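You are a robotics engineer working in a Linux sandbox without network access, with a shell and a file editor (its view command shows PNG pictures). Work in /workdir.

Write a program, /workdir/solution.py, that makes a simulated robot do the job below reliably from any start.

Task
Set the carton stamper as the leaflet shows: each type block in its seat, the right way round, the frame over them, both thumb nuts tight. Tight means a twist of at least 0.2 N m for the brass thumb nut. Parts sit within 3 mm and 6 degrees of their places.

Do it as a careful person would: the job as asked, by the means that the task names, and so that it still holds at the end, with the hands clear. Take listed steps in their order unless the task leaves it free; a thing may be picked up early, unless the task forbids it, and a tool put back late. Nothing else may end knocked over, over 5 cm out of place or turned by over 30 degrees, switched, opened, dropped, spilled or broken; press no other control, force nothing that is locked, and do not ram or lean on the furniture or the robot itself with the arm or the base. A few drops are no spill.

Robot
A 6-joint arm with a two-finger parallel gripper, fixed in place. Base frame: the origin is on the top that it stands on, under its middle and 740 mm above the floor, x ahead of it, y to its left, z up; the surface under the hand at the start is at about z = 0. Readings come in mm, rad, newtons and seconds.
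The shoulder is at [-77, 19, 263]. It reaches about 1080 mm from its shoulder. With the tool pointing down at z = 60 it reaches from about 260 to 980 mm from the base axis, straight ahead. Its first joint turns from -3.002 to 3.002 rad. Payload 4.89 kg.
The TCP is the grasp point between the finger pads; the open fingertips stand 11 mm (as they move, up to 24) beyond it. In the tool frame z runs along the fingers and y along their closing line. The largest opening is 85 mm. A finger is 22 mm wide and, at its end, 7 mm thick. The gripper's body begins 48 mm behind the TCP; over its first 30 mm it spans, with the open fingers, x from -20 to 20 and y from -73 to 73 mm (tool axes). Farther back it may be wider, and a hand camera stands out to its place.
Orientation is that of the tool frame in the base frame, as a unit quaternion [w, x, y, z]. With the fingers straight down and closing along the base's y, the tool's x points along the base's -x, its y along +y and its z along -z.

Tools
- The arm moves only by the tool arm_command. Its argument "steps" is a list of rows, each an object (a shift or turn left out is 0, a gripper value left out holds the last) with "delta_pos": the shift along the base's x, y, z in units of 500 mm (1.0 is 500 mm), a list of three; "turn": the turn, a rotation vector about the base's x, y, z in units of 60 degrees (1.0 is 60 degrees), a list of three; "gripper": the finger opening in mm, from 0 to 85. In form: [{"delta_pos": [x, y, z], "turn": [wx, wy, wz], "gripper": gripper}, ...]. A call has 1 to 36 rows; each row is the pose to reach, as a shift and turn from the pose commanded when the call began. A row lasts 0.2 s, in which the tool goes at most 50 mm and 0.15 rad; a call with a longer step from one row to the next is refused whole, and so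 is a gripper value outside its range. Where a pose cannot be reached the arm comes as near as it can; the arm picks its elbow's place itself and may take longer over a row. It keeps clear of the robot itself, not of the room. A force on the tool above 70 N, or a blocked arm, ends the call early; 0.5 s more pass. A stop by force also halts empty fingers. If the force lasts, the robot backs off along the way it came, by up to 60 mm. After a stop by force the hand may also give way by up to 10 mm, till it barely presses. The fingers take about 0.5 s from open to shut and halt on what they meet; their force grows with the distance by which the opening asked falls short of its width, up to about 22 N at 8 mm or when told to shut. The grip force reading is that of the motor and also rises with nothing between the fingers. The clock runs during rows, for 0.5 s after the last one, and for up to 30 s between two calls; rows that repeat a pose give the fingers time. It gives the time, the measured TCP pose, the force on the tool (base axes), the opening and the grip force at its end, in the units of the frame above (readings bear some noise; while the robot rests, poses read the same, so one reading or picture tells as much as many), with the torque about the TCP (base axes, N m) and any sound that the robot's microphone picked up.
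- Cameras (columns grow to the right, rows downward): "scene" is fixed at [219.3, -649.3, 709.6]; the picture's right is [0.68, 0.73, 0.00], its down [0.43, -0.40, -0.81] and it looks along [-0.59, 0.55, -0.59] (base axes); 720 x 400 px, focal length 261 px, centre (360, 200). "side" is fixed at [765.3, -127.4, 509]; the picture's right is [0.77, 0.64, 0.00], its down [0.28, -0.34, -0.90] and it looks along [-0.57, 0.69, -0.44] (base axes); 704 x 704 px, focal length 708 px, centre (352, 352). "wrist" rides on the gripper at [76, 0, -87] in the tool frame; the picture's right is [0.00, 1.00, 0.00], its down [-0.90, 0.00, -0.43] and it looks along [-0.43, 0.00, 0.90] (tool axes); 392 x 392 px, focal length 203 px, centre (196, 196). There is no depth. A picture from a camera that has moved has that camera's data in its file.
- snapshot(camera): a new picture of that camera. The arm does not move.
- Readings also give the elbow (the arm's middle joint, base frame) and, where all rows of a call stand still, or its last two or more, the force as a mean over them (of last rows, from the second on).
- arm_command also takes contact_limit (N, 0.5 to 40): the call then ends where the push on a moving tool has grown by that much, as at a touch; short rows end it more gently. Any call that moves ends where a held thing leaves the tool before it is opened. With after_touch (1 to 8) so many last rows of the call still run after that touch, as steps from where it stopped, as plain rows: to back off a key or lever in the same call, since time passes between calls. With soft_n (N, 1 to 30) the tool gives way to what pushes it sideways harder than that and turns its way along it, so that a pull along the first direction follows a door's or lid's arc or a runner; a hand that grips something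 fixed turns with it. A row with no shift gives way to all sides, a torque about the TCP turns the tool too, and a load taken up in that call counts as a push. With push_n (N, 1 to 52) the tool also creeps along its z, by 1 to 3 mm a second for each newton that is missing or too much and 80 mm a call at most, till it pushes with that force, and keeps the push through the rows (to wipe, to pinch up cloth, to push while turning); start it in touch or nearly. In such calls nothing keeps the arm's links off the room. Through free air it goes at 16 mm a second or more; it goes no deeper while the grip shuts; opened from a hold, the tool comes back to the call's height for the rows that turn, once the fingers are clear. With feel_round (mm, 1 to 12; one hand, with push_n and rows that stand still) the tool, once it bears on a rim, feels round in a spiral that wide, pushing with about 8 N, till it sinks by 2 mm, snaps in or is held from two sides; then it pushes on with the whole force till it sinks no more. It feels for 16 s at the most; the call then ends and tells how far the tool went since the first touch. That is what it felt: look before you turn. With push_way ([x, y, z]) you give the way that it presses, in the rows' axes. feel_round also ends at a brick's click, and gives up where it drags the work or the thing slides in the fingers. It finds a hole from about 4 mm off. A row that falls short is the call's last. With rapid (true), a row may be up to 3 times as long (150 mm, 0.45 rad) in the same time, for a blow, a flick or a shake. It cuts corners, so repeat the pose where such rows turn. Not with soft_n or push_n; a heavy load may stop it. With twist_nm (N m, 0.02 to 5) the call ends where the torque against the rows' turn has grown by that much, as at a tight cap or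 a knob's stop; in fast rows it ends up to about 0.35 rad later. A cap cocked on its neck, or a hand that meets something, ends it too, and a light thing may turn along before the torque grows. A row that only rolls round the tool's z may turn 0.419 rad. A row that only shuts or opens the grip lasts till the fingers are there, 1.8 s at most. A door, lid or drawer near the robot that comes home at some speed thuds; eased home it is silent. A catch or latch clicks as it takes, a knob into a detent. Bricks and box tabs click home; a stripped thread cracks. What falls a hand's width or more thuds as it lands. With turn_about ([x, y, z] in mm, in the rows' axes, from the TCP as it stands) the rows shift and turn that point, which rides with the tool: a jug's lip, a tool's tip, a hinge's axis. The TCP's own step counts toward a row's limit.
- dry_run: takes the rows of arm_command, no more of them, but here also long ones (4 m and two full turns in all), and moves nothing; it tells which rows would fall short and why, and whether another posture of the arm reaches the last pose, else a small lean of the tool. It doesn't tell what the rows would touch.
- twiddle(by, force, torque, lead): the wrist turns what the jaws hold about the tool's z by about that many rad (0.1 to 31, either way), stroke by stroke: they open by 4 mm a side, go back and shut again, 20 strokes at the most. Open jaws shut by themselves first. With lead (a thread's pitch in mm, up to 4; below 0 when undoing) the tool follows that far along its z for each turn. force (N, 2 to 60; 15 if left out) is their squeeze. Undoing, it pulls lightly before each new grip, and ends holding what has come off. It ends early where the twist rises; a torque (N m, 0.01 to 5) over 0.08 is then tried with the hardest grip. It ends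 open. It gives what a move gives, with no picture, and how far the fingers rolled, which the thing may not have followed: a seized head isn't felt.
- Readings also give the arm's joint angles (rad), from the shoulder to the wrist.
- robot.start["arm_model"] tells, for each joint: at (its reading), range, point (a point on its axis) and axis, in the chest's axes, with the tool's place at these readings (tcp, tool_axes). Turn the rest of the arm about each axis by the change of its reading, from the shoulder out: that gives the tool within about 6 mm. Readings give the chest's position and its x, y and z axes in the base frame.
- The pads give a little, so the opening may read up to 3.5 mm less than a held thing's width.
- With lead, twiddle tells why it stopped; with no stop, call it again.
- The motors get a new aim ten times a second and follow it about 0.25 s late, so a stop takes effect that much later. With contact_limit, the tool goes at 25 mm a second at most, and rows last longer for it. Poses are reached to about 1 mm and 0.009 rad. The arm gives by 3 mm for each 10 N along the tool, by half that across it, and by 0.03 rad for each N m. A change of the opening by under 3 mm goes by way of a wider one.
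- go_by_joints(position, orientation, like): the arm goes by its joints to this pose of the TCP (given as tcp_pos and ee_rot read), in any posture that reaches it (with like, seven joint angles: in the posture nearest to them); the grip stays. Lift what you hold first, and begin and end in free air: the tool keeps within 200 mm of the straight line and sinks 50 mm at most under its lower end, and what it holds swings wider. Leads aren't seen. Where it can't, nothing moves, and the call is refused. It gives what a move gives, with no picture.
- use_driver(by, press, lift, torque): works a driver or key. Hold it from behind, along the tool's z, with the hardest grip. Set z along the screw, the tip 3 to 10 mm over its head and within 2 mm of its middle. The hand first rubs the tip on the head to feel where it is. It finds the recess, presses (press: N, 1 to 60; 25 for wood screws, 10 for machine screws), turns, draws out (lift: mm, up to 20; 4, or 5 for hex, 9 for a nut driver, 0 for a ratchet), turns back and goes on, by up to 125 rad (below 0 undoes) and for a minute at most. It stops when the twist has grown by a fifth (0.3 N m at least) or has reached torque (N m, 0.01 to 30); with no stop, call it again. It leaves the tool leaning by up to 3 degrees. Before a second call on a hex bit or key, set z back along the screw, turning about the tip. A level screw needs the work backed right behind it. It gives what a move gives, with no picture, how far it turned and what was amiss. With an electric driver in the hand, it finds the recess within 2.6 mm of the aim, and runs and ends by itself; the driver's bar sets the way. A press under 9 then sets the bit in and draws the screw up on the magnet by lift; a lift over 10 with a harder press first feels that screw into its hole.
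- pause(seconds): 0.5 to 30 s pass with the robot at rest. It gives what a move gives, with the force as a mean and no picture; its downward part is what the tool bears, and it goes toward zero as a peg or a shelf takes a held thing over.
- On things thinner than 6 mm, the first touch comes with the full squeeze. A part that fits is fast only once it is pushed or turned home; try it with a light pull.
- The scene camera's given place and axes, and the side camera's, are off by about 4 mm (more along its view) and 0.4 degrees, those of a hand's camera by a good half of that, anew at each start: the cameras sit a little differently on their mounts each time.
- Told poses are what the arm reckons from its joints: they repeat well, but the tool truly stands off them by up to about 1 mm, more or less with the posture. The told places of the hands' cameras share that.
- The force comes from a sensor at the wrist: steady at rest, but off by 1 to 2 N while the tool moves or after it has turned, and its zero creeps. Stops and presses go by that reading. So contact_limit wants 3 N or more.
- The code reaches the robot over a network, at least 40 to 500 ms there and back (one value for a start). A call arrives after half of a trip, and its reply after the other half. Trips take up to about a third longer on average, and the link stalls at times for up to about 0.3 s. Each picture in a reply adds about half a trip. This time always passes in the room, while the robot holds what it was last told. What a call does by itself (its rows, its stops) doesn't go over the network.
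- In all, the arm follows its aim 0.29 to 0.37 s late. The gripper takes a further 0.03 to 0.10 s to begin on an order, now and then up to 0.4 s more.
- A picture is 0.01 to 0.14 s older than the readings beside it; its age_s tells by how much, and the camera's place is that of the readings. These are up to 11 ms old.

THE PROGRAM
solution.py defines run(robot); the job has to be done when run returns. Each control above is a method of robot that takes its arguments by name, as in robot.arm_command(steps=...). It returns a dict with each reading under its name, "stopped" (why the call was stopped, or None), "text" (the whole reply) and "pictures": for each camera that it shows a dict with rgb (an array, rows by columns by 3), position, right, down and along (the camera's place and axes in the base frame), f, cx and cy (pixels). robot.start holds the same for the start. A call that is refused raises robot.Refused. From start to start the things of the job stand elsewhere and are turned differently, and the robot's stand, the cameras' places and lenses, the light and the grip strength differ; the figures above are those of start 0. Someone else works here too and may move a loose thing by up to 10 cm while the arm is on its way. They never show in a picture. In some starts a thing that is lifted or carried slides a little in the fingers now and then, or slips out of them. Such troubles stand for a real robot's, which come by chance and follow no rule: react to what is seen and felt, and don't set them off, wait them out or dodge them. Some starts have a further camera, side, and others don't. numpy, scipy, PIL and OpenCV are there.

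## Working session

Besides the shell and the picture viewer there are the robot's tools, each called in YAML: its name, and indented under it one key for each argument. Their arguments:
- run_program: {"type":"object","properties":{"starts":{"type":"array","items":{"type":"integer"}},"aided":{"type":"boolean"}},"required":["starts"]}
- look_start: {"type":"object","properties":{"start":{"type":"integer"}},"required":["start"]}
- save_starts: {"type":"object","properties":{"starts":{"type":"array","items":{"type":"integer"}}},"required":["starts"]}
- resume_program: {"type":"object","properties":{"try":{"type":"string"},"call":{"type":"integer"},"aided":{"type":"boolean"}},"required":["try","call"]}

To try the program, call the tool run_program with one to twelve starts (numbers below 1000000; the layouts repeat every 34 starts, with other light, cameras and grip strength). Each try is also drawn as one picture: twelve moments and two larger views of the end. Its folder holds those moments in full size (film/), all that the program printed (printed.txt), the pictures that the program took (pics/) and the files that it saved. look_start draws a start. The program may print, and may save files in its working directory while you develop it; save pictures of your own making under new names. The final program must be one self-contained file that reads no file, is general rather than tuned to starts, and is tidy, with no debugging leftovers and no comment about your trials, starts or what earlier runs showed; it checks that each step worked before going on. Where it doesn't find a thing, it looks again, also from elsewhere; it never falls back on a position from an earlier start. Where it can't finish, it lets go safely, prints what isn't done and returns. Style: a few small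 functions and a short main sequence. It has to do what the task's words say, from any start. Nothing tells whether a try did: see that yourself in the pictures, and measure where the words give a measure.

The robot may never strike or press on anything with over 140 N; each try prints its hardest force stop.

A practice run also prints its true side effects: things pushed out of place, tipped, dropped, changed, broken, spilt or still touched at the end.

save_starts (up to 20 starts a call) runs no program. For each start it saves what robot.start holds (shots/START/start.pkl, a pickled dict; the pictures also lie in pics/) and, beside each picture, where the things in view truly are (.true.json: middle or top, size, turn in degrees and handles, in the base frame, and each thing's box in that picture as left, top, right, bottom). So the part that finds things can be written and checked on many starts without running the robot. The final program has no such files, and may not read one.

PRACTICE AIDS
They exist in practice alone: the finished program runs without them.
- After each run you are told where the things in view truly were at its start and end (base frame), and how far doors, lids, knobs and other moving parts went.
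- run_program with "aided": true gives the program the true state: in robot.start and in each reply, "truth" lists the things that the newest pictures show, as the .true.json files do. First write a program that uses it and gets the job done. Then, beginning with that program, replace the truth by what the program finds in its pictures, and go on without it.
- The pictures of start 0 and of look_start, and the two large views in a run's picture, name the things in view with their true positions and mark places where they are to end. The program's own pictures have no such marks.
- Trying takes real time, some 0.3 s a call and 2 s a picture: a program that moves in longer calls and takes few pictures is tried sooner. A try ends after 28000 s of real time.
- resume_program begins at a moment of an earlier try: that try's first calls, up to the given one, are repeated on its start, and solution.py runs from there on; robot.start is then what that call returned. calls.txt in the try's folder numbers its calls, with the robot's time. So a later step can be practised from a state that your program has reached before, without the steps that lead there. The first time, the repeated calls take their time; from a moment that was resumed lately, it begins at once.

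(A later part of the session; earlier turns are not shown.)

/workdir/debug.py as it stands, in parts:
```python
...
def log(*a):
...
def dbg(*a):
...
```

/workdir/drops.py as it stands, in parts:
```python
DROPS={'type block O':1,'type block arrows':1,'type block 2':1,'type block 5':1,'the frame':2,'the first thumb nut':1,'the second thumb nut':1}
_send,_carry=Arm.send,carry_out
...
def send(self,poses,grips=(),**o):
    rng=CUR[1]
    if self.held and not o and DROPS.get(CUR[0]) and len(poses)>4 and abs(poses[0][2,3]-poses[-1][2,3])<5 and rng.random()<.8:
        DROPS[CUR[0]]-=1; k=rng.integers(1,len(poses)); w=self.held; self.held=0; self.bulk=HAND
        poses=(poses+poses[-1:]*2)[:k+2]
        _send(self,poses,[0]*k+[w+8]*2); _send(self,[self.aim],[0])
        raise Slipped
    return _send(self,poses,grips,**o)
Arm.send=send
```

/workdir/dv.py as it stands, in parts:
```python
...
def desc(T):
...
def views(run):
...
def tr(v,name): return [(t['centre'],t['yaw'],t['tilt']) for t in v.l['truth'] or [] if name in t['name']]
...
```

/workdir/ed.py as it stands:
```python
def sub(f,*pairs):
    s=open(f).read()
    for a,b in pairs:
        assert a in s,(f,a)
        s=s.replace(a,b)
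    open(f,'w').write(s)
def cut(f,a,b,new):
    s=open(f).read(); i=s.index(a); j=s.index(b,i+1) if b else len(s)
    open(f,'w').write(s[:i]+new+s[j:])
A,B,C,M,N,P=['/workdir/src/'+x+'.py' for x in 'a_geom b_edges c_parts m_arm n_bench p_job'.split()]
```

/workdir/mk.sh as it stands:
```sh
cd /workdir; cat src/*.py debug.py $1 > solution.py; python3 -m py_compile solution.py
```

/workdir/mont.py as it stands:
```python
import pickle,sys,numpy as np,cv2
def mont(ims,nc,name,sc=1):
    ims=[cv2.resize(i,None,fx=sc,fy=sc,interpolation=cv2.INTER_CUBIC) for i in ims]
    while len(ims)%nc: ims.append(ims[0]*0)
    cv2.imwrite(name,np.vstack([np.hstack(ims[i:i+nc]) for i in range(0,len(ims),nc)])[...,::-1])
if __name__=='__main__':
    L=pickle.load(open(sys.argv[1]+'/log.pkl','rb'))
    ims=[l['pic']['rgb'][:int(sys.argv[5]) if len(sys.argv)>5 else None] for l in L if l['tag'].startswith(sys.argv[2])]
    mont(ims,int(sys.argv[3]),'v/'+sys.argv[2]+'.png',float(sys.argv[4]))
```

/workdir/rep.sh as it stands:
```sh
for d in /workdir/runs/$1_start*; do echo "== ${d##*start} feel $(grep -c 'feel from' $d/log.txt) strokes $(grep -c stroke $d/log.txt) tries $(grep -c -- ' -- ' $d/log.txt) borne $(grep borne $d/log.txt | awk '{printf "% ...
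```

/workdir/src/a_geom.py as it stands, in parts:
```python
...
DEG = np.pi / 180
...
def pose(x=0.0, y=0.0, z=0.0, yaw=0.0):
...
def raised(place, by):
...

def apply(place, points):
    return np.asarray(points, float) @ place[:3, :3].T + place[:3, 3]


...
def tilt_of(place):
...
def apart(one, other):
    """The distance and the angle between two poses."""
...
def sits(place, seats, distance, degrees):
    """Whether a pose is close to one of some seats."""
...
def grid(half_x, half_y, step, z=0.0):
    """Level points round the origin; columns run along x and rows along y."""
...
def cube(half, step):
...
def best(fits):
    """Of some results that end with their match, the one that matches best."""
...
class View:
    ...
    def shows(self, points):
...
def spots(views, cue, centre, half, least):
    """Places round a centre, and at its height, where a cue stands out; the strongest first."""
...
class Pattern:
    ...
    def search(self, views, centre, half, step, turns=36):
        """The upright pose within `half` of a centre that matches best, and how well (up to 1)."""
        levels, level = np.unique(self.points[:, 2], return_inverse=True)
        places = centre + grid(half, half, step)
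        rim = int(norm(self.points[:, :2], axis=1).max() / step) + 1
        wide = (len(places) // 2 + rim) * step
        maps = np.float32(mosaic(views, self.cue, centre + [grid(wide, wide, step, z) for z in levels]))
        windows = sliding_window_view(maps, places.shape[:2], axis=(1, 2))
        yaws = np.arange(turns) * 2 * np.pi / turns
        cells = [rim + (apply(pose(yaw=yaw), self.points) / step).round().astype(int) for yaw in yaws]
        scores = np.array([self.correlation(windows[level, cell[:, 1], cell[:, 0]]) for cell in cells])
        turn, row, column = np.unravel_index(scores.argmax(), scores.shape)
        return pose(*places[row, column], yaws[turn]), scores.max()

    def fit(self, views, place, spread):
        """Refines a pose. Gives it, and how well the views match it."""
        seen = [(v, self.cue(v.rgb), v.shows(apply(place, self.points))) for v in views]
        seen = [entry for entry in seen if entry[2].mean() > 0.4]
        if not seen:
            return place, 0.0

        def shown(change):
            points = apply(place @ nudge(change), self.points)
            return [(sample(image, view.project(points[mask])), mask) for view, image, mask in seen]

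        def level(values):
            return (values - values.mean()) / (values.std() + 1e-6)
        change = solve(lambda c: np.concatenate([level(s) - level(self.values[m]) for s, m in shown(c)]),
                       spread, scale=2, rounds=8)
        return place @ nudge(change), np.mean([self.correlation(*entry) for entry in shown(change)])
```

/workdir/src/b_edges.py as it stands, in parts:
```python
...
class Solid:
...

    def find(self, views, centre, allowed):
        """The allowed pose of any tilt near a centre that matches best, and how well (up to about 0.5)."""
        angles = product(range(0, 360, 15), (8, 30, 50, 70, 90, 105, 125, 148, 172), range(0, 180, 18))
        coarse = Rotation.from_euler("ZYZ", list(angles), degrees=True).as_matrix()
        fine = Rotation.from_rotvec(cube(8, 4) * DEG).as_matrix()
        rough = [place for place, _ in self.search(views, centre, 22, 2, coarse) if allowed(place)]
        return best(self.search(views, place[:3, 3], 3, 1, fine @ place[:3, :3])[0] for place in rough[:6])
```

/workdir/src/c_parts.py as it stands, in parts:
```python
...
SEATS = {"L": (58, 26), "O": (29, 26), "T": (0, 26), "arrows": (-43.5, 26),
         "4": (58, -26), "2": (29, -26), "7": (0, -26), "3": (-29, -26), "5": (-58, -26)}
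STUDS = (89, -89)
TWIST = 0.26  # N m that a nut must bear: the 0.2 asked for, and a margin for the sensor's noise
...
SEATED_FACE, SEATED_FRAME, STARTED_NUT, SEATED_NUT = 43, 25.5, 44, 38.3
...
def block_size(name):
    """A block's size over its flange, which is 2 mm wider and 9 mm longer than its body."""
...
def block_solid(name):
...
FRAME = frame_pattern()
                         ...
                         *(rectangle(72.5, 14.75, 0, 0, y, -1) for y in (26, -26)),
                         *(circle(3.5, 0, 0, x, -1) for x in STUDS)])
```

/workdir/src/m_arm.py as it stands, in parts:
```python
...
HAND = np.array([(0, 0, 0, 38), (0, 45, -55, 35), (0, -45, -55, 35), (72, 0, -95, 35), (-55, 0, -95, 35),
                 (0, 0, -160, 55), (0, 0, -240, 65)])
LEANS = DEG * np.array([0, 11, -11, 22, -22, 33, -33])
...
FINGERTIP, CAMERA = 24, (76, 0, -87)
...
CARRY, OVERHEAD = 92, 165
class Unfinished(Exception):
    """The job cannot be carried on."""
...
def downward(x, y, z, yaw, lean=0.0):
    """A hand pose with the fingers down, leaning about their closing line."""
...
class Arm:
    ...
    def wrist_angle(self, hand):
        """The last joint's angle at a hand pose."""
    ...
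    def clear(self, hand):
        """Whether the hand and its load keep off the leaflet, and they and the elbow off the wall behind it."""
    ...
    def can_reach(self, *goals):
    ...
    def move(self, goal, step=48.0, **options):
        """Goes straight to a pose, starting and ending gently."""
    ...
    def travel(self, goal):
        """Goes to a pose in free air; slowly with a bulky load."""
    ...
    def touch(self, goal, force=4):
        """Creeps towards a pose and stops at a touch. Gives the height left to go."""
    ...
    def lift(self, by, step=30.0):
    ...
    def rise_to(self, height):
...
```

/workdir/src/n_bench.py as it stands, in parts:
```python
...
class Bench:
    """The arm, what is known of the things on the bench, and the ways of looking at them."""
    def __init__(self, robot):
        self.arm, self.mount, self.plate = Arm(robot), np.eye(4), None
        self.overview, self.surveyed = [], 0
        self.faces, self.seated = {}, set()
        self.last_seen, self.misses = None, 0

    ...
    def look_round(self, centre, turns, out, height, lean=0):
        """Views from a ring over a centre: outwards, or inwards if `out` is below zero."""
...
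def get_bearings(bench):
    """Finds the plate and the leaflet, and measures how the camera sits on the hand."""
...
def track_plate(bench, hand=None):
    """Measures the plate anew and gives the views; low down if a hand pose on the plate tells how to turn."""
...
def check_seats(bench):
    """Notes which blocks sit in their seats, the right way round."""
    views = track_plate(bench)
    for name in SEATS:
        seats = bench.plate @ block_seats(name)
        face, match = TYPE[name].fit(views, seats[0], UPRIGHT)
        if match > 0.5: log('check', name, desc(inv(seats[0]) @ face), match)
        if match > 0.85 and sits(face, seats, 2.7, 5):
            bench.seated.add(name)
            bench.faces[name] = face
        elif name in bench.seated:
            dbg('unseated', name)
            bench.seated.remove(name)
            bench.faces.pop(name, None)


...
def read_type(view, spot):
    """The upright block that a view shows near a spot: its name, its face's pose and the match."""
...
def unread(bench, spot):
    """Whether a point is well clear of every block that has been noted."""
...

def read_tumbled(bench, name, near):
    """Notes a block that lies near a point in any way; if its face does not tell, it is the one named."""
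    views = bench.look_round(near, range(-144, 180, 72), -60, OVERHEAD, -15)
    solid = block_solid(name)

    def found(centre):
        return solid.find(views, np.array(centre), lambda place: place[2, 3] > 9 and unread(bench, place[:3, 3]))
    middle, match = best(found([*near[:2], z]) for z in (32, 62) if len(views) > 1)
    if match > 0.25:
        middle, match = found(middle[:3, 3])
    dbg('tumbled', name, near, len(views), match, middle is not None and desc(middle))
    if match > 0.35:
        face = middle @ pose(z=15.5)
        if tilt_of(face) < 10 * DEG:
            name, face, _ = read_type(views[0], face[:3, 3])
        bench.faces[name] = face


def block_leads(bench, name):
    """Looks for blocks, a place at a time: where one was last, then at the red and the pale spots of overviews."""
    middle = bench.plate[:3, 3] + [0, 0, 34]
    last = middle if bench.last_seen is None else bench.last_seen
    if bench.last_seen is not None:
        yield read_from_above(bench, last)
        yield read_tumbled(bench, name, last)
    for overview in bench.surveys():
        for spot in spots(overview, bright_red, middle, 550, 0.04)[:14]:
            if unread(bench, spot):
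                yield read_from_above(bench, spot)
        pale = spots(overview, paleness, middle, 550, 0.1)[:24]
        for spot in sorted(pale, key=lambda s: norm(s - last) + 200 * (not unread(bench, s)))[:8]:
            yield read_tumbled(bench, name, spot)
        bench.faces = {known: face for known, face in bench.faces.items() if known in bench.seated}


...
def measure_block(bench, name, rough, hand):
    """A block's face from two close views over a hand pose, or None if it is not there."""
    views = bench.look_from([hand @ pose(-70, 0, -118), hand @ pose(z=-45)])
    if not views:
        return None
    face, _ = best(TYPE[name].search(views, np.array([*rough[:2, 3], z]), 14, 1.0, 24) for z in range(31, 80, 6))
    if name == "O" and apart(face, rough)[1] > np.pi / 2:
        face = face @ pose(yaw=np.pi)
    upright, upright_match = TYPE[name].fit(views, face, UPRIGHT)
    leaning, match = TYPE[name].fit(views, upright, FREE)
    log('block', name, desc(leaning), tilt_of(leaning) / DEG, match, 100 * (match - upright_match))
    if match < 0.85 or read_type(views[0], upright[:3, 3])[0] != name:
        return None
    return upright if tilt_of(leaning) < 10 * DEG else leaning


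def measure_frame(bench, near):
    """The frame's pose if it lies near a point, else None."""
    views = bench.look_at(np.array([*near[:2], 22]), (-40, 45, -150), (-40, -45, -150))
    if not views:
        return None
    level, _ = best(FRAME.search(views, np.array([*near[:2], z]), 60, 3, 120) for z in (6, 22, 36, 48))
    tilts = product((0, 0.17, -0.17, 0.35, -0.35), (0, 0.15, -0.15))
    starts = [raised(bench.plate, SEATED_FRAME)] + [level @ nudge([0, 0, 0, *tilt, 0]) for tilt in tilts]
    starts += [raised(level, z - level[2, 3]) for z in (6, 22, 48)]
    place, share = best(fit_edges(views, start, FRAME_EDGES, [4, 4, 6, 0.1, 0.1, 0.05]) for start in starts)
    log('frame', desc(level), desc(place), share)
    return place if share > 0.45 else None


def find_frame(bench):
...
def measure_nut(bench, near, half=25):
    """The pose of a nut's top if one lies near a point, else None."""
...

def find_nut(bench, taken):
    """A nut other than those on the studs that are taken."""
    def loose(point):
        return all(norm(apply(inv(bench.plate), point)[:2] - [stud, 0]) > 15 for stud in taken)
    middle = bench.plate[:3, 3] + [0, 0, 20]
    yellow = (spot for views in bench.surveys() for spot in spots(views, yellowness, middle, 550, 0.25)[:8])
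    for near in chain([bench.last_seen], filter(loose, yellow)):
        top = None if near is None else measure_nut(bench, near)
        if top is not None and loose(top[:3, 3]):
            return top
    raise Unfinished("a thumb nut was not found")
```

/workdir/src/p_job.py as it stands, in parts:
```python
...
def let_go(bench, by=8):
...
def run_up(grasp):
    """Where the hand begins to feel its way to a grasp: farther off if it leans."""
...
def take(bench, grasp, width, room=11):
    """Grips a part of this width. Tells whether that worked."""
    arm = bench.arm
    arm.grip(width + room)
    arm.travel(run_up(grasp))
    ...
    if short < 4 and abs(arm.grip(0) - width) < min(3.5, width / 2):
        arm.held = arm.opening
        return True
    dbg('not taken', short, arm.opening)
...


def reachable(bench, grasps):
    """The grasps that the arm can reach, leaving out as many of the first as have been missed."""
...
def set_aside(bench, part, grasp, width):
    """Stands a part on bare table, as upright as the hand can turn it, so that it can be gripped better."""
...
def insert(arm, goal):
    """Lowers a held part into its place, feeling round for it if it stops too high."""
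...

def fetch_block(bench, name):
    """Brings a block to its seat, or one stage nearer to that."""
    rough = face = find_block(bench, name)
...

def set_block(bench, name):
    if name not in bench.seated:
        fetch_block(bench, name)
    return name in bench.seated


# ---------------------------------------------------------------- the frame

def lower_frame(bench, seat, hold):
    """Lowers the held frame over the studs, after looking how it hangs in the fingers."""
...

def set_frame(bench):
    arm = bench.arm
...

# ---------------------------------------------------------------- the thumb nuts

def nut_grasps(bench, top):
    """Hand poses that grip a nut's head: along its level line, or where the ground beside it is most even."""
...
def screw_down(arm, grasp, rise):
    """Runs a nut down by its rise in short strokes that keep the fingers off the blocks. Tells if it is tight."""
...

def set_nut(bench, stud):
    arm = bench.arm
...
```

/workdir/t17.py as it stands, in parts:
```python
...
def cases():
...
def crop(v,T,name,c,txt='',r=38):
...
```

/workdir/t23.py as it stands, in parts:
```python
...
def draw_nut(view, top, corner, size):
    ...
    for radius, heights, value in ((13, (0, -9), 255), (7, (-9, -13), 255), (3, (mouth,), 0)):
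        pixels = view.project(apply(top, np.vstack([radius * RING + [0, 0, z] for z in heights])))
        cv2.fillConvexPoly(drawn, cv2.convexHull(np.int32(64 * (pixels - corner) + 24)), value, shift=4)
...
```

```bash
cd /workdir && cat runs/023_start4/log.txt | tr -s ' ' | cut -c1-130; head -32 runs/023_start3/log.txt | tr -s ' '| cut -c1-130; python3 - <<'E'
from dv import *
V=views('023_start4'); print([(i,v.tag) for i,v in enumerate(V)][17:]); print(desc(V[-1].l['leaflet']))
E
```

```text
56s v11 -- type block L
106s v20 block L [202.9 781. 36.8] y-173.7 p2.9 r2.5 3.83 0.95 0.05
120s v21 plate [-0.2 -0.2 0. ] y0.1 p0.0 r0.0 0.71
123s v22 slide 2.24 0.81
126s v22 feel from [ 1. 0.1 -3.4] y0.4 p-0.1 r-0.2
133s v22 inserted [-1.3 -0.3 1.6] y0.4 p0.6 r0.2
147s v24 plate [0.2 0.4 0. ] y-0.0 p0.0 r0.0 0.63
147s v24 check L [-0.6 -0.1 0.3] y0.1 p0.0 r0.0 0.94
147s v24 -- type block O
173s v30 block O [191.1 632.9 36.3] y83.6 p-3.1 r0.5 3.11 0.96 0.24
183s v30 !! slipped type block O [190.6 632.1 92.2] y-93.9 p-0.2 r-180.0
183s v30 -- type block O
184s v30 STOP stopped in row 1: the held thing left the tool; the commanded pose is now the measured one
59s v11 -- type block L
95s v18 block L [190.1 760.2 36.1] y90.4 p-5.1 r1.3 5.24 0.93 0.09
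109s v19 plate [-0.1 -0.3 0. ] y-0.0 p0.0 r0.0 0.74
111s v20 slide 0.35 0.88
115s v20 inserted [0.1 0.2 0. ] y-0.0 p0.0 r-0.0
127s v22 plate [0. 0.2 0. ] y0.0 p0.0 r0.0 0.79
127s v22 check L [ 0.4 -0. -0.2] y0.4 p0.0 r0.0 0.94
127s v22 -- type block O
153s v28 block O [190.1 616.4 35.9] y88.3 p-4.7 r-1.4 4.94 0.94 0.38
167s v28 !! slipped type block O [196.4 443.9 92.2] y-27.9 p0.1 r-179.9
167s v28 -- type block O
198s v34 !! tumbled O [196.4 443.9 20. ] 5 0.36 [222.4 451.9 11. ] y153.4 p35.6 r6.1
256s v39 !! not taken 13.84 41.20
260s v39 -- type block O
292s v45 !! tumbled O [206.63 461.62 31.44] 5 0.34 [219.6 452.6 12. ] y154.5 p-27.3 r10.7
348s v50 !! tumbled O [171.13 466.34 34. ] 5 0.49 [170.1 473.3 33. ] y3.4 p-16.9 r101.6
424s v55 !! set aside [316.5 527.3 40.2] y-33.5 p-54.8 r-179.5 101.08
429s v55 -- type block O
450s v58 block O [318.8 526. 31.5] y-124.1 p-1.4 r2.6 2.97 0.94 0.14
492s v62 !! set aside [357.2 396.5 40.2] y138.2 p0.0 r-179.9 0.00
496s v62 -- type block O
515s v65 block O [357.1 396.1 31.6] y46.7 p0.2 r-2.5 2.51 0.94 0.12
561s v70 !! set aside [333.1 516.6 39.4] y147.4 p0.1 r179.9 0.00
566s v70 -- type block O
585s v73 block O [333.2 516.5 31.6] y58.7 p0.5 r-2.0 2.03 0.95 0.09
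630s v78 !! set aside [357. 372.4 39.2] y136.2 p-0.2 r-179.8 0.00
635s v78 -- type block O
654s v81 block O [356.7 372.2 31.5] y48.0 p1.7 r-2.7 3.16 0.95 0.15
694s v85 !! set aside [333.2 516.4 39.8] y147.0 p0.2 r179.7 0.00
699s v85 -- type block O
718s v88 block O [333.3 516.4 32. ] y-122.7 p-1.4 r1.5 2.09 0.94 0.08
764s v93 !! set aside [357.1 396.2 40.2] y137.9 p-0.2 r-179.9 0.00
[(17, 'read_from_above'), (18, 'measure_block'), (19, 'measure_block'), (20, 'track_plate'), (21, 'seat_block'), (22, 'track_plate'), (23, 'track_plate'), (24, 'read_from_above'), (25, 'read_from_above'), (26, 'read_from_above'), (27, 'read_from_above'), (28, 'measure_block'), (29, 'measure_block')]
[-96.47 401.25   0.  ] yaw 92.00 pitch 0.00 roll 0.00
```

```bash
cd /workdir && python3 - <<'E'
from ed import *
cut(B,"    def find(",None,'''    def find(self, views, centre, allowed):
        """The allowed pose of any tilt near a centre that matches best, and by how much it beats the average turn."""
        views = [view for view in views if view.shows(centre[None]).all()]
        if len(views) < 2:
            return None, 0.0
        angles = product(range(0, 360, 15), (8, 30, 50, 70, 90, 105, 125, 148, 172), range(0, 180, 18))
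        fits = self.search(views, centre, 22, 2, Rotation.from_euler("ZYZ", list(angles), True).as_matrix())
        rough = [place for place, _ in fits[:500] if allowed(place)][:6]
        fine = Rotation.from_rotvec(cube(8, 4) * DEG).as_matrix()
        place, match = best(self.search(views, place[:3, 3], 3, 1, fine @ place[:3, :3])[0] for place in rough)
        return place, match - fits[len(fits) // 2][1]


''')
E
cat > t26.py <<'E'
from t17 import *
import sys
C=cases(); A=views('023_start3')
C=[(c['far'][::2]+c['far'][1:2],c['drop'],c['name'],c['t']['centre']) for c in C]+[(A[29:34],np.array([196,444,0]),'O',[170,473,33]),(A[40:45],np.array([206,461,0]),'O',[170,473,33])]
for i,(V,p,name,tc) in list(enumerate(C))[int(sys.argv[1])::2]:
    if i in (0,3,10,13,14,15,17): continue
    S=block_solid(name); others=np.array([t['centre'] for v in V for t in v.l['truth'] if 'block' in t['name'] and norm(np.subtract(t['centre'],tc))>8])
    free=lambda q:all((norm(others[:,:2]-q[:2],axis=1)>20)|(abs(others[:,2]-q[2])>23))
    out=[]
    for z,n in ((32,3),(62,1)):
      for s in [s for s in spots(V,paleness,np.r_[p[:2],z],70,.1) if free(s)][:n]:
        T,m=S.find(V,s,lambda T:free(T[:3,3]) and T[2,3]-abs(T[2,:3])@block_size(name)/2>-8)
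        out.append(f'{norm(s[:2]-tc[:2]):.0f}>{norm(T[:3,3]-tc) if T is not None else -1:.0f}:{m:.2f}')
    print(i,*out,flush=True)
E
export OMP_NUM_THREADS=1 OPENBLAS_NUM_THREADS=1; python3 t26.py 0 > v/n.txt & python3 t26.py 1 > v/f.txt; wait; paste v/n.txt v/f.txt
```

```text
2 71>-1:0.00 6>1:0.24 47>-1:0.00 39>78:0.09	1 6>1:0.20 77>62:0.08 62>49:0.12 20>17:0.08
4 7>2:0.23 104>76:0.05 91>73:0.08 27>41:0.06	5 4>1:0.25 61>81:0.06 40>57:0.06
6 9>1:0.25 104>80:0.08 95>-1:0.00	7 2>1:0.21 135>128:0.08 77>61:0.09 131>116:0.08
8 8>1:0.22 53>42:0.05	9 8>2:0.22 57>75:0.08
12 2>2:0.20 93>99:0.07	11 10>0:0.25 80>68:0.10
16 5>1:0.27 62>38:0.07 79>51:0.07 83>65:0.09	19 8>2:0.21 84>93:0.13
18 95>68:0.08 86>57:0.08 4>34:0.10	21 7>0:0.22 104>73:0.09 104>88:0.09
20 6>2:0.23 60>86:0.10 89>63:0.10 19>18:0.12	
22 6>1:0.24 121>143:0.10 109>85:0.11 8>5:0.15	
```

```bash
cd /workdir && python3 - <<'E'
from ed import *
cut(N,"def read_tumbled(","def block_leads(",'''def read_tumbled(bench, name, near):
    """Notes a block that lies near a point in any way; if its face does not tell, it is the one named."""
    def allowed(middle):
        return middle[2, 3] > abs(middle[2, :3]) @ block_size(name) / 2 - 8 and unread(bench, middle[:3, 3])
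    views = bench.look_round(near, range(-144, 180, 72), -60, OVERHEAD, -15)
    for height in (32, 62) if views else ():
        centres = [level(near, height), *spots(views, paleness, level(near, height), 70, 0.1)]
        for centre in [centre for centre in centres if unread(bench, centre)][:5]:
            middle, match = block_solid(name).find(views, centre, allowed)
            log('tumbled', name, centre, len(views), match, middle is not None and desc(middle))
            if match > 0.17:
                face = middle @ pose(z=15.5)
                if tilt_of(face) < 10 * DEG:
                    name, face, _ = read_type(views[0], face[:3, 3])
                bench.faces[name] = face
                return


''')
sub(A,("def apply(",'''def level(point, height):
    """A point brought to another height."""
    return np.array([point[0], point[1], height], float)


def apply('''),
("        def level(values):","        def scaled(values):"),("level(s) - level(self.values[m])","scaled(s) - scaled(self.values[m])"),
("levels, level = np.unique","heights, layer = np.unique"),("for z in levels]","for z in heights]"),("windows[level, ","windows[layer, "))
import re
s=open(N).read()
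s=re.sub(r"np\.array\(\[\*near\[:2\], (\w+)\]\)",r"level(near, \1)",s).replace("np.array([*rough[:2, 3], z])","level(rough[:, 3], z)")
s=s.replace("    level, _ = best(FRAME","    rough, _ = best(FRAME").replace("[level @ nudge","[rough @ nudge").replace("raised(level, z - level[2, 3])","raised(rough, z - rough[2, 3])")
s=s.replace("bench.seated","bench.done").replace("self.seated","self.done")
s=s.replace('''def find_nut(bench, taken):
    """A nut other than those on the studs that are taken."""
    def loose(point):
        return all(norm(apply(inv(bench.plate), point)[:2] - [stud, 0]) > 15 for stud in taken)
''','''def find_nut(bench):
    """A nut other than one that has been tightened."""
    def loose(point):
        x, y, _ = apply(inv(bench.plate), point)
        return all(np.hypot(x - stud, y) > 15 for name, stud in STUDS.items() if name in bench.done)
''')
open(N,'w').write(s)
sub(C,("STUDS = (89, -89)",'STUDS = {"first thumb nut": 89, "second thumb nut": -89}'),("for x in STUDS)","for x in STUDS.values())"))
sub(M,("            raise Slipped\n",'''            raise Slipped
        if "left the tool" in (reply["stopped"] or ""):
            return self.move(poses[-1], 10, **options)
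'''))
sub(P,("        arm.held = arm.opening\n","        arm.held, bench.misses = arm.opening, 0\n"),
("bench.seated.add","bench.done.add"),
('''def fetch_block(bench, name):
    """Brings a block to its seat, or one stage nearer to that."""''','''def set_block(bench, name):
    """Brings a block into its seat, or one stage nearer to that."""'''),
('''def set_block(bench, name):
    if name not in bench.seated:
        fetch_block(bench, name)
    return name in bench.seated


''',''))
cut(P,"def set_frame(","# ---------------------------------------------------------------- the thumb",'''def plan_frame(bench, frame, seats):
    """How to hold the frame by one of its tabs, and the way round in which that can bring it to the plate."""
    tabs = (-52, 52) if bench.misses % 2 else (52, -52)
    for lean, y, turn in product(LEANS, tabs, (0, np.pi)):
        hold = downward(0, y, 1 + 11 * abs(np.sin(lean)), turn, lean) @ pose(z=-FINGERTIP)
        if bench.arm.can_reach(run_up(frame @ hold), frame @ hold, raised(frame @ hold, 65)):
            for seat in sorted(seats, key=lambda seat: apart(bench.plate @ seat, frame)[1]):
                if bench.arm.can_reach(bench.plate @ seat @ hold):
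                    return hold, seat
    raise Unfinished("the frame is out of reach")


def set_frame(bench, name):
    """Lays the frame over the blocks, or finds it lying there."""
    arm = bench.arm
    frame, seats = find_frame(bench), [pose(z=SEATED_FRAME, yaw=turn) for turn in (0, np.pi)]
    if sits(frame, bench.plate @ seats, 2.7, 2.5):
        return bench.done.add(name)
    hold, seat = plan_frame(bench, frame, seats)
    track_plate(bench, seat @ hold)
    if take(bench, frame @ hold, 4, 12):
        hold = inv(frame) @ arm.hand
        outline = apply(inv(hold), grid(100, 50, 50).reshape(-1, 3))
        arm.bulk = np.vstack([HAND, np.insert(outline, 3, 10, axis=1)])
        arm.lift(max(45, 87 - frame[2, 3]), 15)
        lower_frame(bench, seat, hold)
        let_go(bench, 4)
        check_seats(bench)
        bench.last_seen = bench.plate[:3, 3]


''')
cut(P,"def set_nut(",None,'''def tighten_nut(bench, seat, hand, rise):
    """Screws down the nut on a stud. Tells whether it bore the twist and is seen to lie on the frame."""
    track_plate(bench, hand)
    tight = screw_down(bench.arm, bench.plate @ hand, max(0, rise))
    let_go(bench, 31 - bench.arm.opening)
    check_seats(bench)
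    top = measure_nut(bench, (bench.plate @ seat)[:3, 3])
    log('nut done', tight, top is not None and desc(inv(bench.plate @ seat) @ top))
    return tight and top is not None and tilt_of(top) < DEG and apart(top, bench.plate @ seat)[0] < 2.7


def start_nut(bench, top, hand):
    """Carries the gripped nut to its stud and sets it on the thread."""
    arm = bench.arm
    goal = raised(hand, STARTED_NUT - SEATED_NUT) @ pose(-apply(inv(arm.hand), top[:3, 3])[0])
    arm.rise_to(max(CARRY, arm.aim[2, 3] + 25))
    track_plate(bench, hand)
    arm.travel(raised(bench.plate @ goal, 25))
    insert(arm, bench.plate @ goal)
    let_go(bench, 31 - arm.opening)


def set_nut(bench, name):
    """Tightens a nut that is on its stud, or brings one a stage nearer to that."""
    top, seat = find_nut(bench), pose(STUDS[name], 0, SEATED_NUT)
    hand = min((seat @ downward(0, 0, 16, turn) for turn in (0, np.pi)),
               key=lambda hand: abs(bench.arm.wrist_angle(bench.plate @ hand)))
    x, y, rise = apply(inv(bench.plate @ seat), top[:3, 3])
    if np.hypot(x, y) < 3 and rise < 8.5 and tilt_of(top) < DEG:
        if tighten_nut(bench, seat, hand, rise):
            bench.done.add(name)
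        return
    grasp = reachable(bench, nut_grasps(bench, top))[0]
    if tilt_of(top) > DEG or grasp[2, 2] > -0.999:
        set_aside(bench, top, grasp, 25)
    elif take(bench, grasp, 25, 12):
        start_nut(bench, top, hand)


# ---------------------------------------------------------------- the job

STEPS = {**dict.fromkeys(SEATS, set_block), "frame": set_frame, **dict.fromkeys(STUDS, set_nut)}


def undone(bench):
    return [name for name in STEPS if name not in bench.done]


def carry_out(bench, name):
    """Works at a step till it is seen to be done."""
    bench.last_seen, bench.misses = None, 0
    for _ in range(14):
        log('--', name)
        try:
            STEPS[name](bench, name)
        except Slipped:
            dbg('slipped', name, desc(bench.arm.hand))
            bench.last_seen, bench.overview = level(bench.arm.hand[:, 3], 30), []
        if name in bench.done:
            return
    raise Unfinished(f"the {name} would not go into its place")


def withdraw(bench):
    """Puts down whatever is still held and takes the hand clear."""
    arm = bench.arm
    with suppress(Slipped):
        if arm.held:
            arm.touch(raised(arm.aim, FINGERTIP - arm.aim[2, 3]))
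            let_go(bench)
    arm.rise_to(OVERHEAD)


def run(robot):
    bench = Bench(robot)
    try:
        get_bearings(bench)
        for name in [*SEATS, *STEPS]:  # the blocks come up twice, in case one is knocked from its seat
            if name not in bench.done:
                carry_out(bench, name)
    except (Unfinished, robot.Refused) as trouble:
        print(f"Stopped: {trouble}.")
    withdraw(bench)
    print(f"Not done: {', '.join(undone(bench))}." if undone(bench) else "The stamper is set.")


''')
sub('drops.py',("{'type block O':1,'type block arrows':1,'type block 2':1,'type block 5':1,'the frame':2,'the first thumb nut':1,'the second thumb nut':1}","{'O':1,'arrows':1,'2':1,'5':1,'frame':2,'first thumb nut':1,'second thumb nut':1}"))
E
sh mk.sh drops.py
```

```text
(no output)
```

run_program:
  starts: [3,4]
  aided: true

```text
start 3: the program ran to its end; ended at 939 s after 592 calls; force stops 0; side effects: none; picture: runs/024_start3/film.png
truly, at the start (base frame, mm): steel stamp plate middle [183.0, 438.0, 19.0], turned 156.0 degrees; arrows block middle [124.0, 736.0, 21.0], turned 90.0 degrees; letter t block middle [256.0, 664.0, 21.0], turned 90.0 degrees; letter o block middle [190.0, 616.0, 21.0], turned 90.0 degrees; letter l block middle [190.0, 760.0, 21.0], turned 90.0 degrees; figure five block middle [342.0, 625.0, 16.0], turned 145.0 degrees; figure three block middle [190.0, 712.0, 21.0], turned 90.0 degrees; figure seven block middle [413.0, 749.0, 16.0], turned -154.0 degrees; figure two block middle [124.0, 616.0, 21.0], turned 90.0 degrees; figure four block middle [237.0, 708.0, 21.0], turned 5.0 degrees; silver clamping frame middle [162.0, 210.0, 27.0], turned 90.0 degrees; brass thumb nut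 middle [355.0, 162.0, 7.0], turned 65.0 degrees; brass thumb nut middle [272.0, 293.0, 15.0], turned -163.0 degrees; figure one block middle [190.0, 664.0, 21.0], turned 90.0 degrees; wooden type tray middle [190.0, 688.0, 6.0], turned 90.0 degrees; wooden parts board middle [200.0, 210.0, 9.0], turned 90.0 degrees
truly, at the end (base frame, mm): steel stamp plate middle [183.0, 438.0, 19.0], turned 156.0 degrees; arrows block middle [212.0, 397.0, 28.0], turned 156.0 degrees; letter t block middle [172.0, 414.0, 28.0], turned 156.0 degrees; letter o block middle [147.0, 426.0, 28.0], turned 156.0 degrees; letter l block middle [120.0, 437.0, 28.0], turned 157.0 degrees; figure five block middle [247.0, 438.0, 28.0], turned 157.0 degrees; figure three block middle [221.0, 450.0, 28.0], turned 156.0 degrees; figure seven block middle [194.0, 462.0, 28.0], turned 156.0 degrees; figure two block middle [167.0, 473.0, 28.0], turned 156.0 degrees; figure four block middle [140.0, 486.0, 28.0], turned 156.0 degrees; silver clamping frame middle [162.0, 210.0, 27.0], turned 90.0 degrees; brass thumb nut middle [355.0, 162.0, 7.0], turned 65.0 degrees; brass thumb nut middle [272.0, 293.0, 15.0], turned -163.0 degrees; wooden parts board middle [200.0, 210.0, 9.0], turned 90.0 degrees; carton stamper leaflet middle [-98.0, 426.0, 133.0], turned 99.0 degrees; figure one block middle [190.0, 664.0, 21.0], turned 90.0 degrees
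solution.py:817: UserWarning: Gimbal lock detected. Setting third angle to zero since it is not possible to uniquely determine all angles.
  yield read_tumbled(bench, name, last)
e(z=SEATED_FRAME, yaw=turn) for turn in (0, np.pi)]
                   ~~~~~~~~~~^^^^^^^
  File "solution.py", line 869, in find_frame
    if near is not None and (place := measure_frame(bench, near)) is not None:
                                      ~~~~~~~~~~~~~^^^^^^^^^^^^^
  File "solution.py", line 861, in measure_frame
    log('frame', desc(level), desc(place), share)
                 ~~~~^^^^^^^
  File "solution.py", line 1269, in desc
    e=Rotation.from_matrix(T[:3,:3]).as_euler('ZYX',degrees=True)
                           ~^^^^^^^
TypeError: 'function' object is not subscriptable

start 4: the program ran to its end; ended at 1568 s after 956 calls; force stops 0; side effects: none; picture: runs/024_start4/film.png
truly, at the start (base frame, mm): steel stamp plate middle [217.0, 452.0, 19.0], turned 94.0 degrees; arrows block middle [75.0, 805.0, 16.0], turned -137.0 degrees; letter t block middle [263.0, 670.0, 21.0], turned 82.0 degrees; letter o block middle [191.0, 632.0, 21.0], turned 82.0 degrees; letter l block middle [203.0, 780.0, 21.0], turned -174.0 degrees; figure five block middle [256.0, 622.0, 21.0], turned 82.0 degrees; figure three block middle [144.0, 749.0, 21.0], turned 8.0 degrees; figure seven block middle [276.0, 765.0, 21.0], turned 82.0 degrees; figure two block middle [67.0, 529.0, 16.0], turned 94.0 degrees; figure four block middle [270.0, 717.0, 21.0], turned 82.0 degrees; silver clamping frame middle [158.0, 195.0, 27.0], turned 88.0 degrees; brass thumb nut middle [400.0, 308.0, 7.0], turned 44.0 degrees; brass thumb nut middle [344.0, 262.0, 7.0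], turned 176.0 degrees; wooden parts board middle [196.0, 194.0, 9.0], turned 88.0 degrees; figure one block middle [198.0, 679.0, 21.0], turned 82.0 degrees; carton stamper leaflet middle [-92.0, 402.0, 133.0], turned 92.0 degrees
truly, at the end (base frame, mm): steel stamp plate middle [218.0, 452.0, 19.0], turned 94.0 degrees; arrows block middle [195.0, 406.0, 28.0], turned 94.0 degrees; letter t block middle [191.0, 450.0, 28.0], turned 94.0 degrees; letter o block middle [189.0, 479.0, 28.0], turned -86.0 degrees; letter l block middle [187.0, 508.0, 28.0], turned 94.0 degrees; figure five block middle [248.0, 396.0, 28.0], turned 94.0 degrees; figure three block middle [246.0, 426.0, 28.0], turned 94.0 degrees; figure seven block middle [244.0, 454.0, 28.0], turned 94.0 degrees; figure two block middle [242.0, 484.0, 28.0], turned 94.0 degrees; figure four block middle [239.0, 512.0, 28.0], turned 95.0 degrees; silver clamping frame middle [158.0, 195.0, 27.0], turned 88.0 degrees; brass thumb nut middle [400.0, 308.0, 7.0], turned 44.0 degrees; brass thumb nut middle [344.0, 262.0, 7.0], turned 176.0 degrees; wooden parts board middle [196.0, 194.0, 9.0], turned 88.0 degrees; carton stamper leaflet middle [-92.0, 402.0, 133.0], turned 92.0 degrees
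e(z=SEATED_FRAME, yaw=turn) for turn in (0, np.pi)]
                   ~~~~~~~~~~^^^^^^^
  File "solution.py", line 869, in find_frame
    if near is not None and (place := measure_frame(bench, near)) is not None:
                                      ~~~~~~~~~~~~~^^^^^^^^^^^^^
  File "solution.py", line 861, in measure_frame
    log('frame', desc(level), desc(place), share)
                 ~~~~^^^^^^^
  File "solution.py", line 1269, in desc
    e=Rotation.from_matrix(T[:3,:3]).as_euler('ZYX',degrees=True)
                           ~^^^^^^^
TypeError: 'function' object is not subscriptable
```

```bash
cd /workdir && sh rep.sh 024 130
```

```text
== 3 feel 2 strokes 0 tries 15 borne  left 
175s v28 !! slipped O [196.3 446.1 91.8] y-28.7 p0.1 r-179.9
357s v49 !! set aside [316.6 527.4 26.2] y-33.1 p-54.9 r-179.8 178.93
458s v59 !! set aside [348.5 404.3 44.8] y137.9 p29.9 r179.9 90.00
492s v62 !! not taken 0.38 0.00
854s v107 !! slipped 5 [195.6 471.9 91.5] y154.8 p-0.0 r179.8
== 4 feel 4 strokes 0 tries 24 borne  left 
184s v30 !! slipped O [218.9 437.9 92. ] y-85.7 p-0.0 r-179.8
343s v51 !! set aside [ 90.9 433.1 46.6] y-10.2 p29.7 r-180.0 101.17
476s v66 !! slipped arrows [ 86. 780.7 91.8] y-146.8 p0.1 r179.7
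541s v75 !! set aside [ 83.7 435.5 41. ] y169.2 p-8.3 r179.7 12.71
673s v90 !! slipped 2 [218.6 437.5 91.6] y-85.7 p0.2 r-180.0
768s v101 !! set aside [ 99.2 455.7 38.3] y170.2 p-54.7 r-179.9 98.04
944s v122 !! slipped 5 [219.2 437.5 91.7] y-85.4 p-0.1 r-179.8
1026s v133 !! not taken 5.57 38.10
1134s v145 !! not taken 0.78 38.10
1217s v156 !! not taken 4.37 40.80
1306s v167 !! not taken 3.99 14.40
1418s v179 !! not taken 0.04 38.10
1511s v190 !! set aside [ 91. 458.6 39.7] y-10.7 p29.8 r179.7 40.74
```

```bash
cd /workdir && sed -i "s/log('frame', desc(level)/log('frame', desc(rough)/" src/n_bench.py; grep -A9 '458s v59' runs/024_start3/log.txt | tr -s ' ' | cut -c1-130; grep -A60 '944s v122 !!' runs/024_start4/log.txt | grep -vE 'check|-- 5| 0\.0[0-9] \[| 0.00 False' | tr -s ' '| cut -c1-130; python3 - <<'E'
from t17 import *
V=views('024_start4'); ims=[]
for i in (123,128,134,140,146,151,157,162,168,174,180):
    t=tr(V[i],'five'); print(i,t,end=' ')
    if t and i in(123,146,157,168,180): ims+=[crop(V[i+k],None,'',t[0][0],str(i),60) for k in (0,2)]
V=views('024_start3'); print([tr(V[i],'letter o') for i in range(59,64)])
mont(ims,5,'v/a.png',1)
E
```

```text
458s v59 !! set aside [348.5 404.3 44.8] y137.9 p29.9 r179.9 90.00
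462s v59 -- O
482s v62 block O [355.5 397.6 31.2] y137.5 p3.8 r0.8 3.84 0.95 0.25
492s v62 !! not taken 0.38 0.00
496s v62 -- O
514s v65 block O [398.7 349.9 31.7] y-35.5 p-2.0 r-0.3 2.04 0.95 0.10
534s v66 plate [ 0.2 -0. 0. ] y-0.0 p0.0 r0.0 0.72
537s v67 slide -1.58 0.86
540s v67 feel from [ 0.4 0. -4.2] y-0.1 p-0.1 r-0.2
548s v67 inserted [ 1.4 -0.6 -0.8] y-0.1 p-0.5 r-0.3
944s v122 !! slipped 5 [219.2 437.5 91.7] y-85.4 p-0.1 r-179.8
972s v128 tumbled 5 [219.2 437.5 32. ] 5 0.13 [216.2 456.5 46. ] y-85.9 p-3.9 r45.9
972s v128 tumbled 5 [219.2 437.5 62. ] 5 0.16 [216.2 456.5 47. ] y-84.5 p-5.6 r44.7
972s v128 tumbled 5 [223.2 459.5 62. ] 5 0.23 [217.2 456.5 46. ] y-83.0 p-3.9 r49.2
1026s v133 !! not taken 5.57 38.10
1064s v139 tumbled 5 [129.71 442.27 32. ] 5 0.11 [151.7 435.3 32. ] y-24.8 p61.8 r148.3
1064s v139 tumbled 5 [129.71 384.27 32. ] 5 0.10 [149.7 403.3 20. ] y5.5 p35.6 r-170.1
1064s v139 tumbled 5 [199.71 454.27 62. ] 5 0.19 [216.7 457.3 47. ] y-85.9 p-3.9 r45.9
1134s v145 !! not taken 0.78 38.10
1171s v151 tumbled 5 [214.12 460.88 32. ] 5 0.18 [215.1 457.9 47. ] y-83.9 p-5.5 r40.7
1217s v156 !! not taken 4.37 40.80
1248s v162 tumbled 5 [210.3 459.9 62. ] 5 0.18 [215.3 458.9 47. ] y-85.7 p-3.7 r41.9
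1306s v167 !! not taken 3.99 14.40
1343s v173 tumbled 5 [213.77 460.5 32. ] 5 0.16 [217.8 460.5 46. ] y-86.0 p-0.1 r54.0
1343s v173 tumbled 5 [213.77 460.5 62. ] 5 0.18 [216.8 460.5 47. ] y-86.0 p0.0 r50.0
1418s v179 !! not taken 0.04 38.10
1455s v185 tumbled 5 [214.12 461.55 32. ] 5 0.18 [215.1 461.6 47. ] y-87.8 p-5.8 r40.4
1511s v190 !! set aside [ 91. 458.6 39.7] y-10.7 p29.8 r179.7 40.74
1531s v193 block 5 [ 82.5 460.1 31.6] y81.1 p-3.0 r-1.0 3.15 0.95 0.05
1542s v194 plate [0. 0.3 0. ] y-0.0 p0.0 r0.0 0.70
1545s v195 slide 0.65 0.88
1549s v195 inserted [ 0.2 0.3 -0.1] y0.5 p-0.3 r0.0
1558s v197 plate [ 0.1 -0.2 0. ] y0.0 p0.0 r0.0 0.62
1558s v197 -- frame
123 [([216.0, 457.0, 48.0], 94.0, 47)] 128 [([216.0, 457.0, 48.0], 94.0, 47)] 134 [([216.0, 457.0, 48.0], 94.0, 47)] 140 [([216.0, 457.0, 48.0], 94.0, 47)] 146 [([215.0, 458.0, 48.0], 96.0, 43)] 151 [([215.0, 458.0, 48.0], 96.0, 43)] 157 [([215.0, 458.0, 48.0], 95.0, 41)] 162 [([215.0, 458.0, 48.0], 95.0, 41)] 168 [([216.0, 460.0, 47.0], 95.0, 51)] 174 [([216.0, 460.0, 47.0], 95.0, 51)] 180 [([214.0, 461.0, 48.0], 92.0, 40)] [[([356.0, 397.0, 16.0], -43.0, 0)], [([356.0, 397.0, 16.0], -43.0, 0)], [([356.0, 397.0, 16.0], -43.0, 0)], [([399.0, 350.0, 16.0], -38.0, 0)], [([399.0, 350.0, 16.0], -38.0, 0)]]
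```

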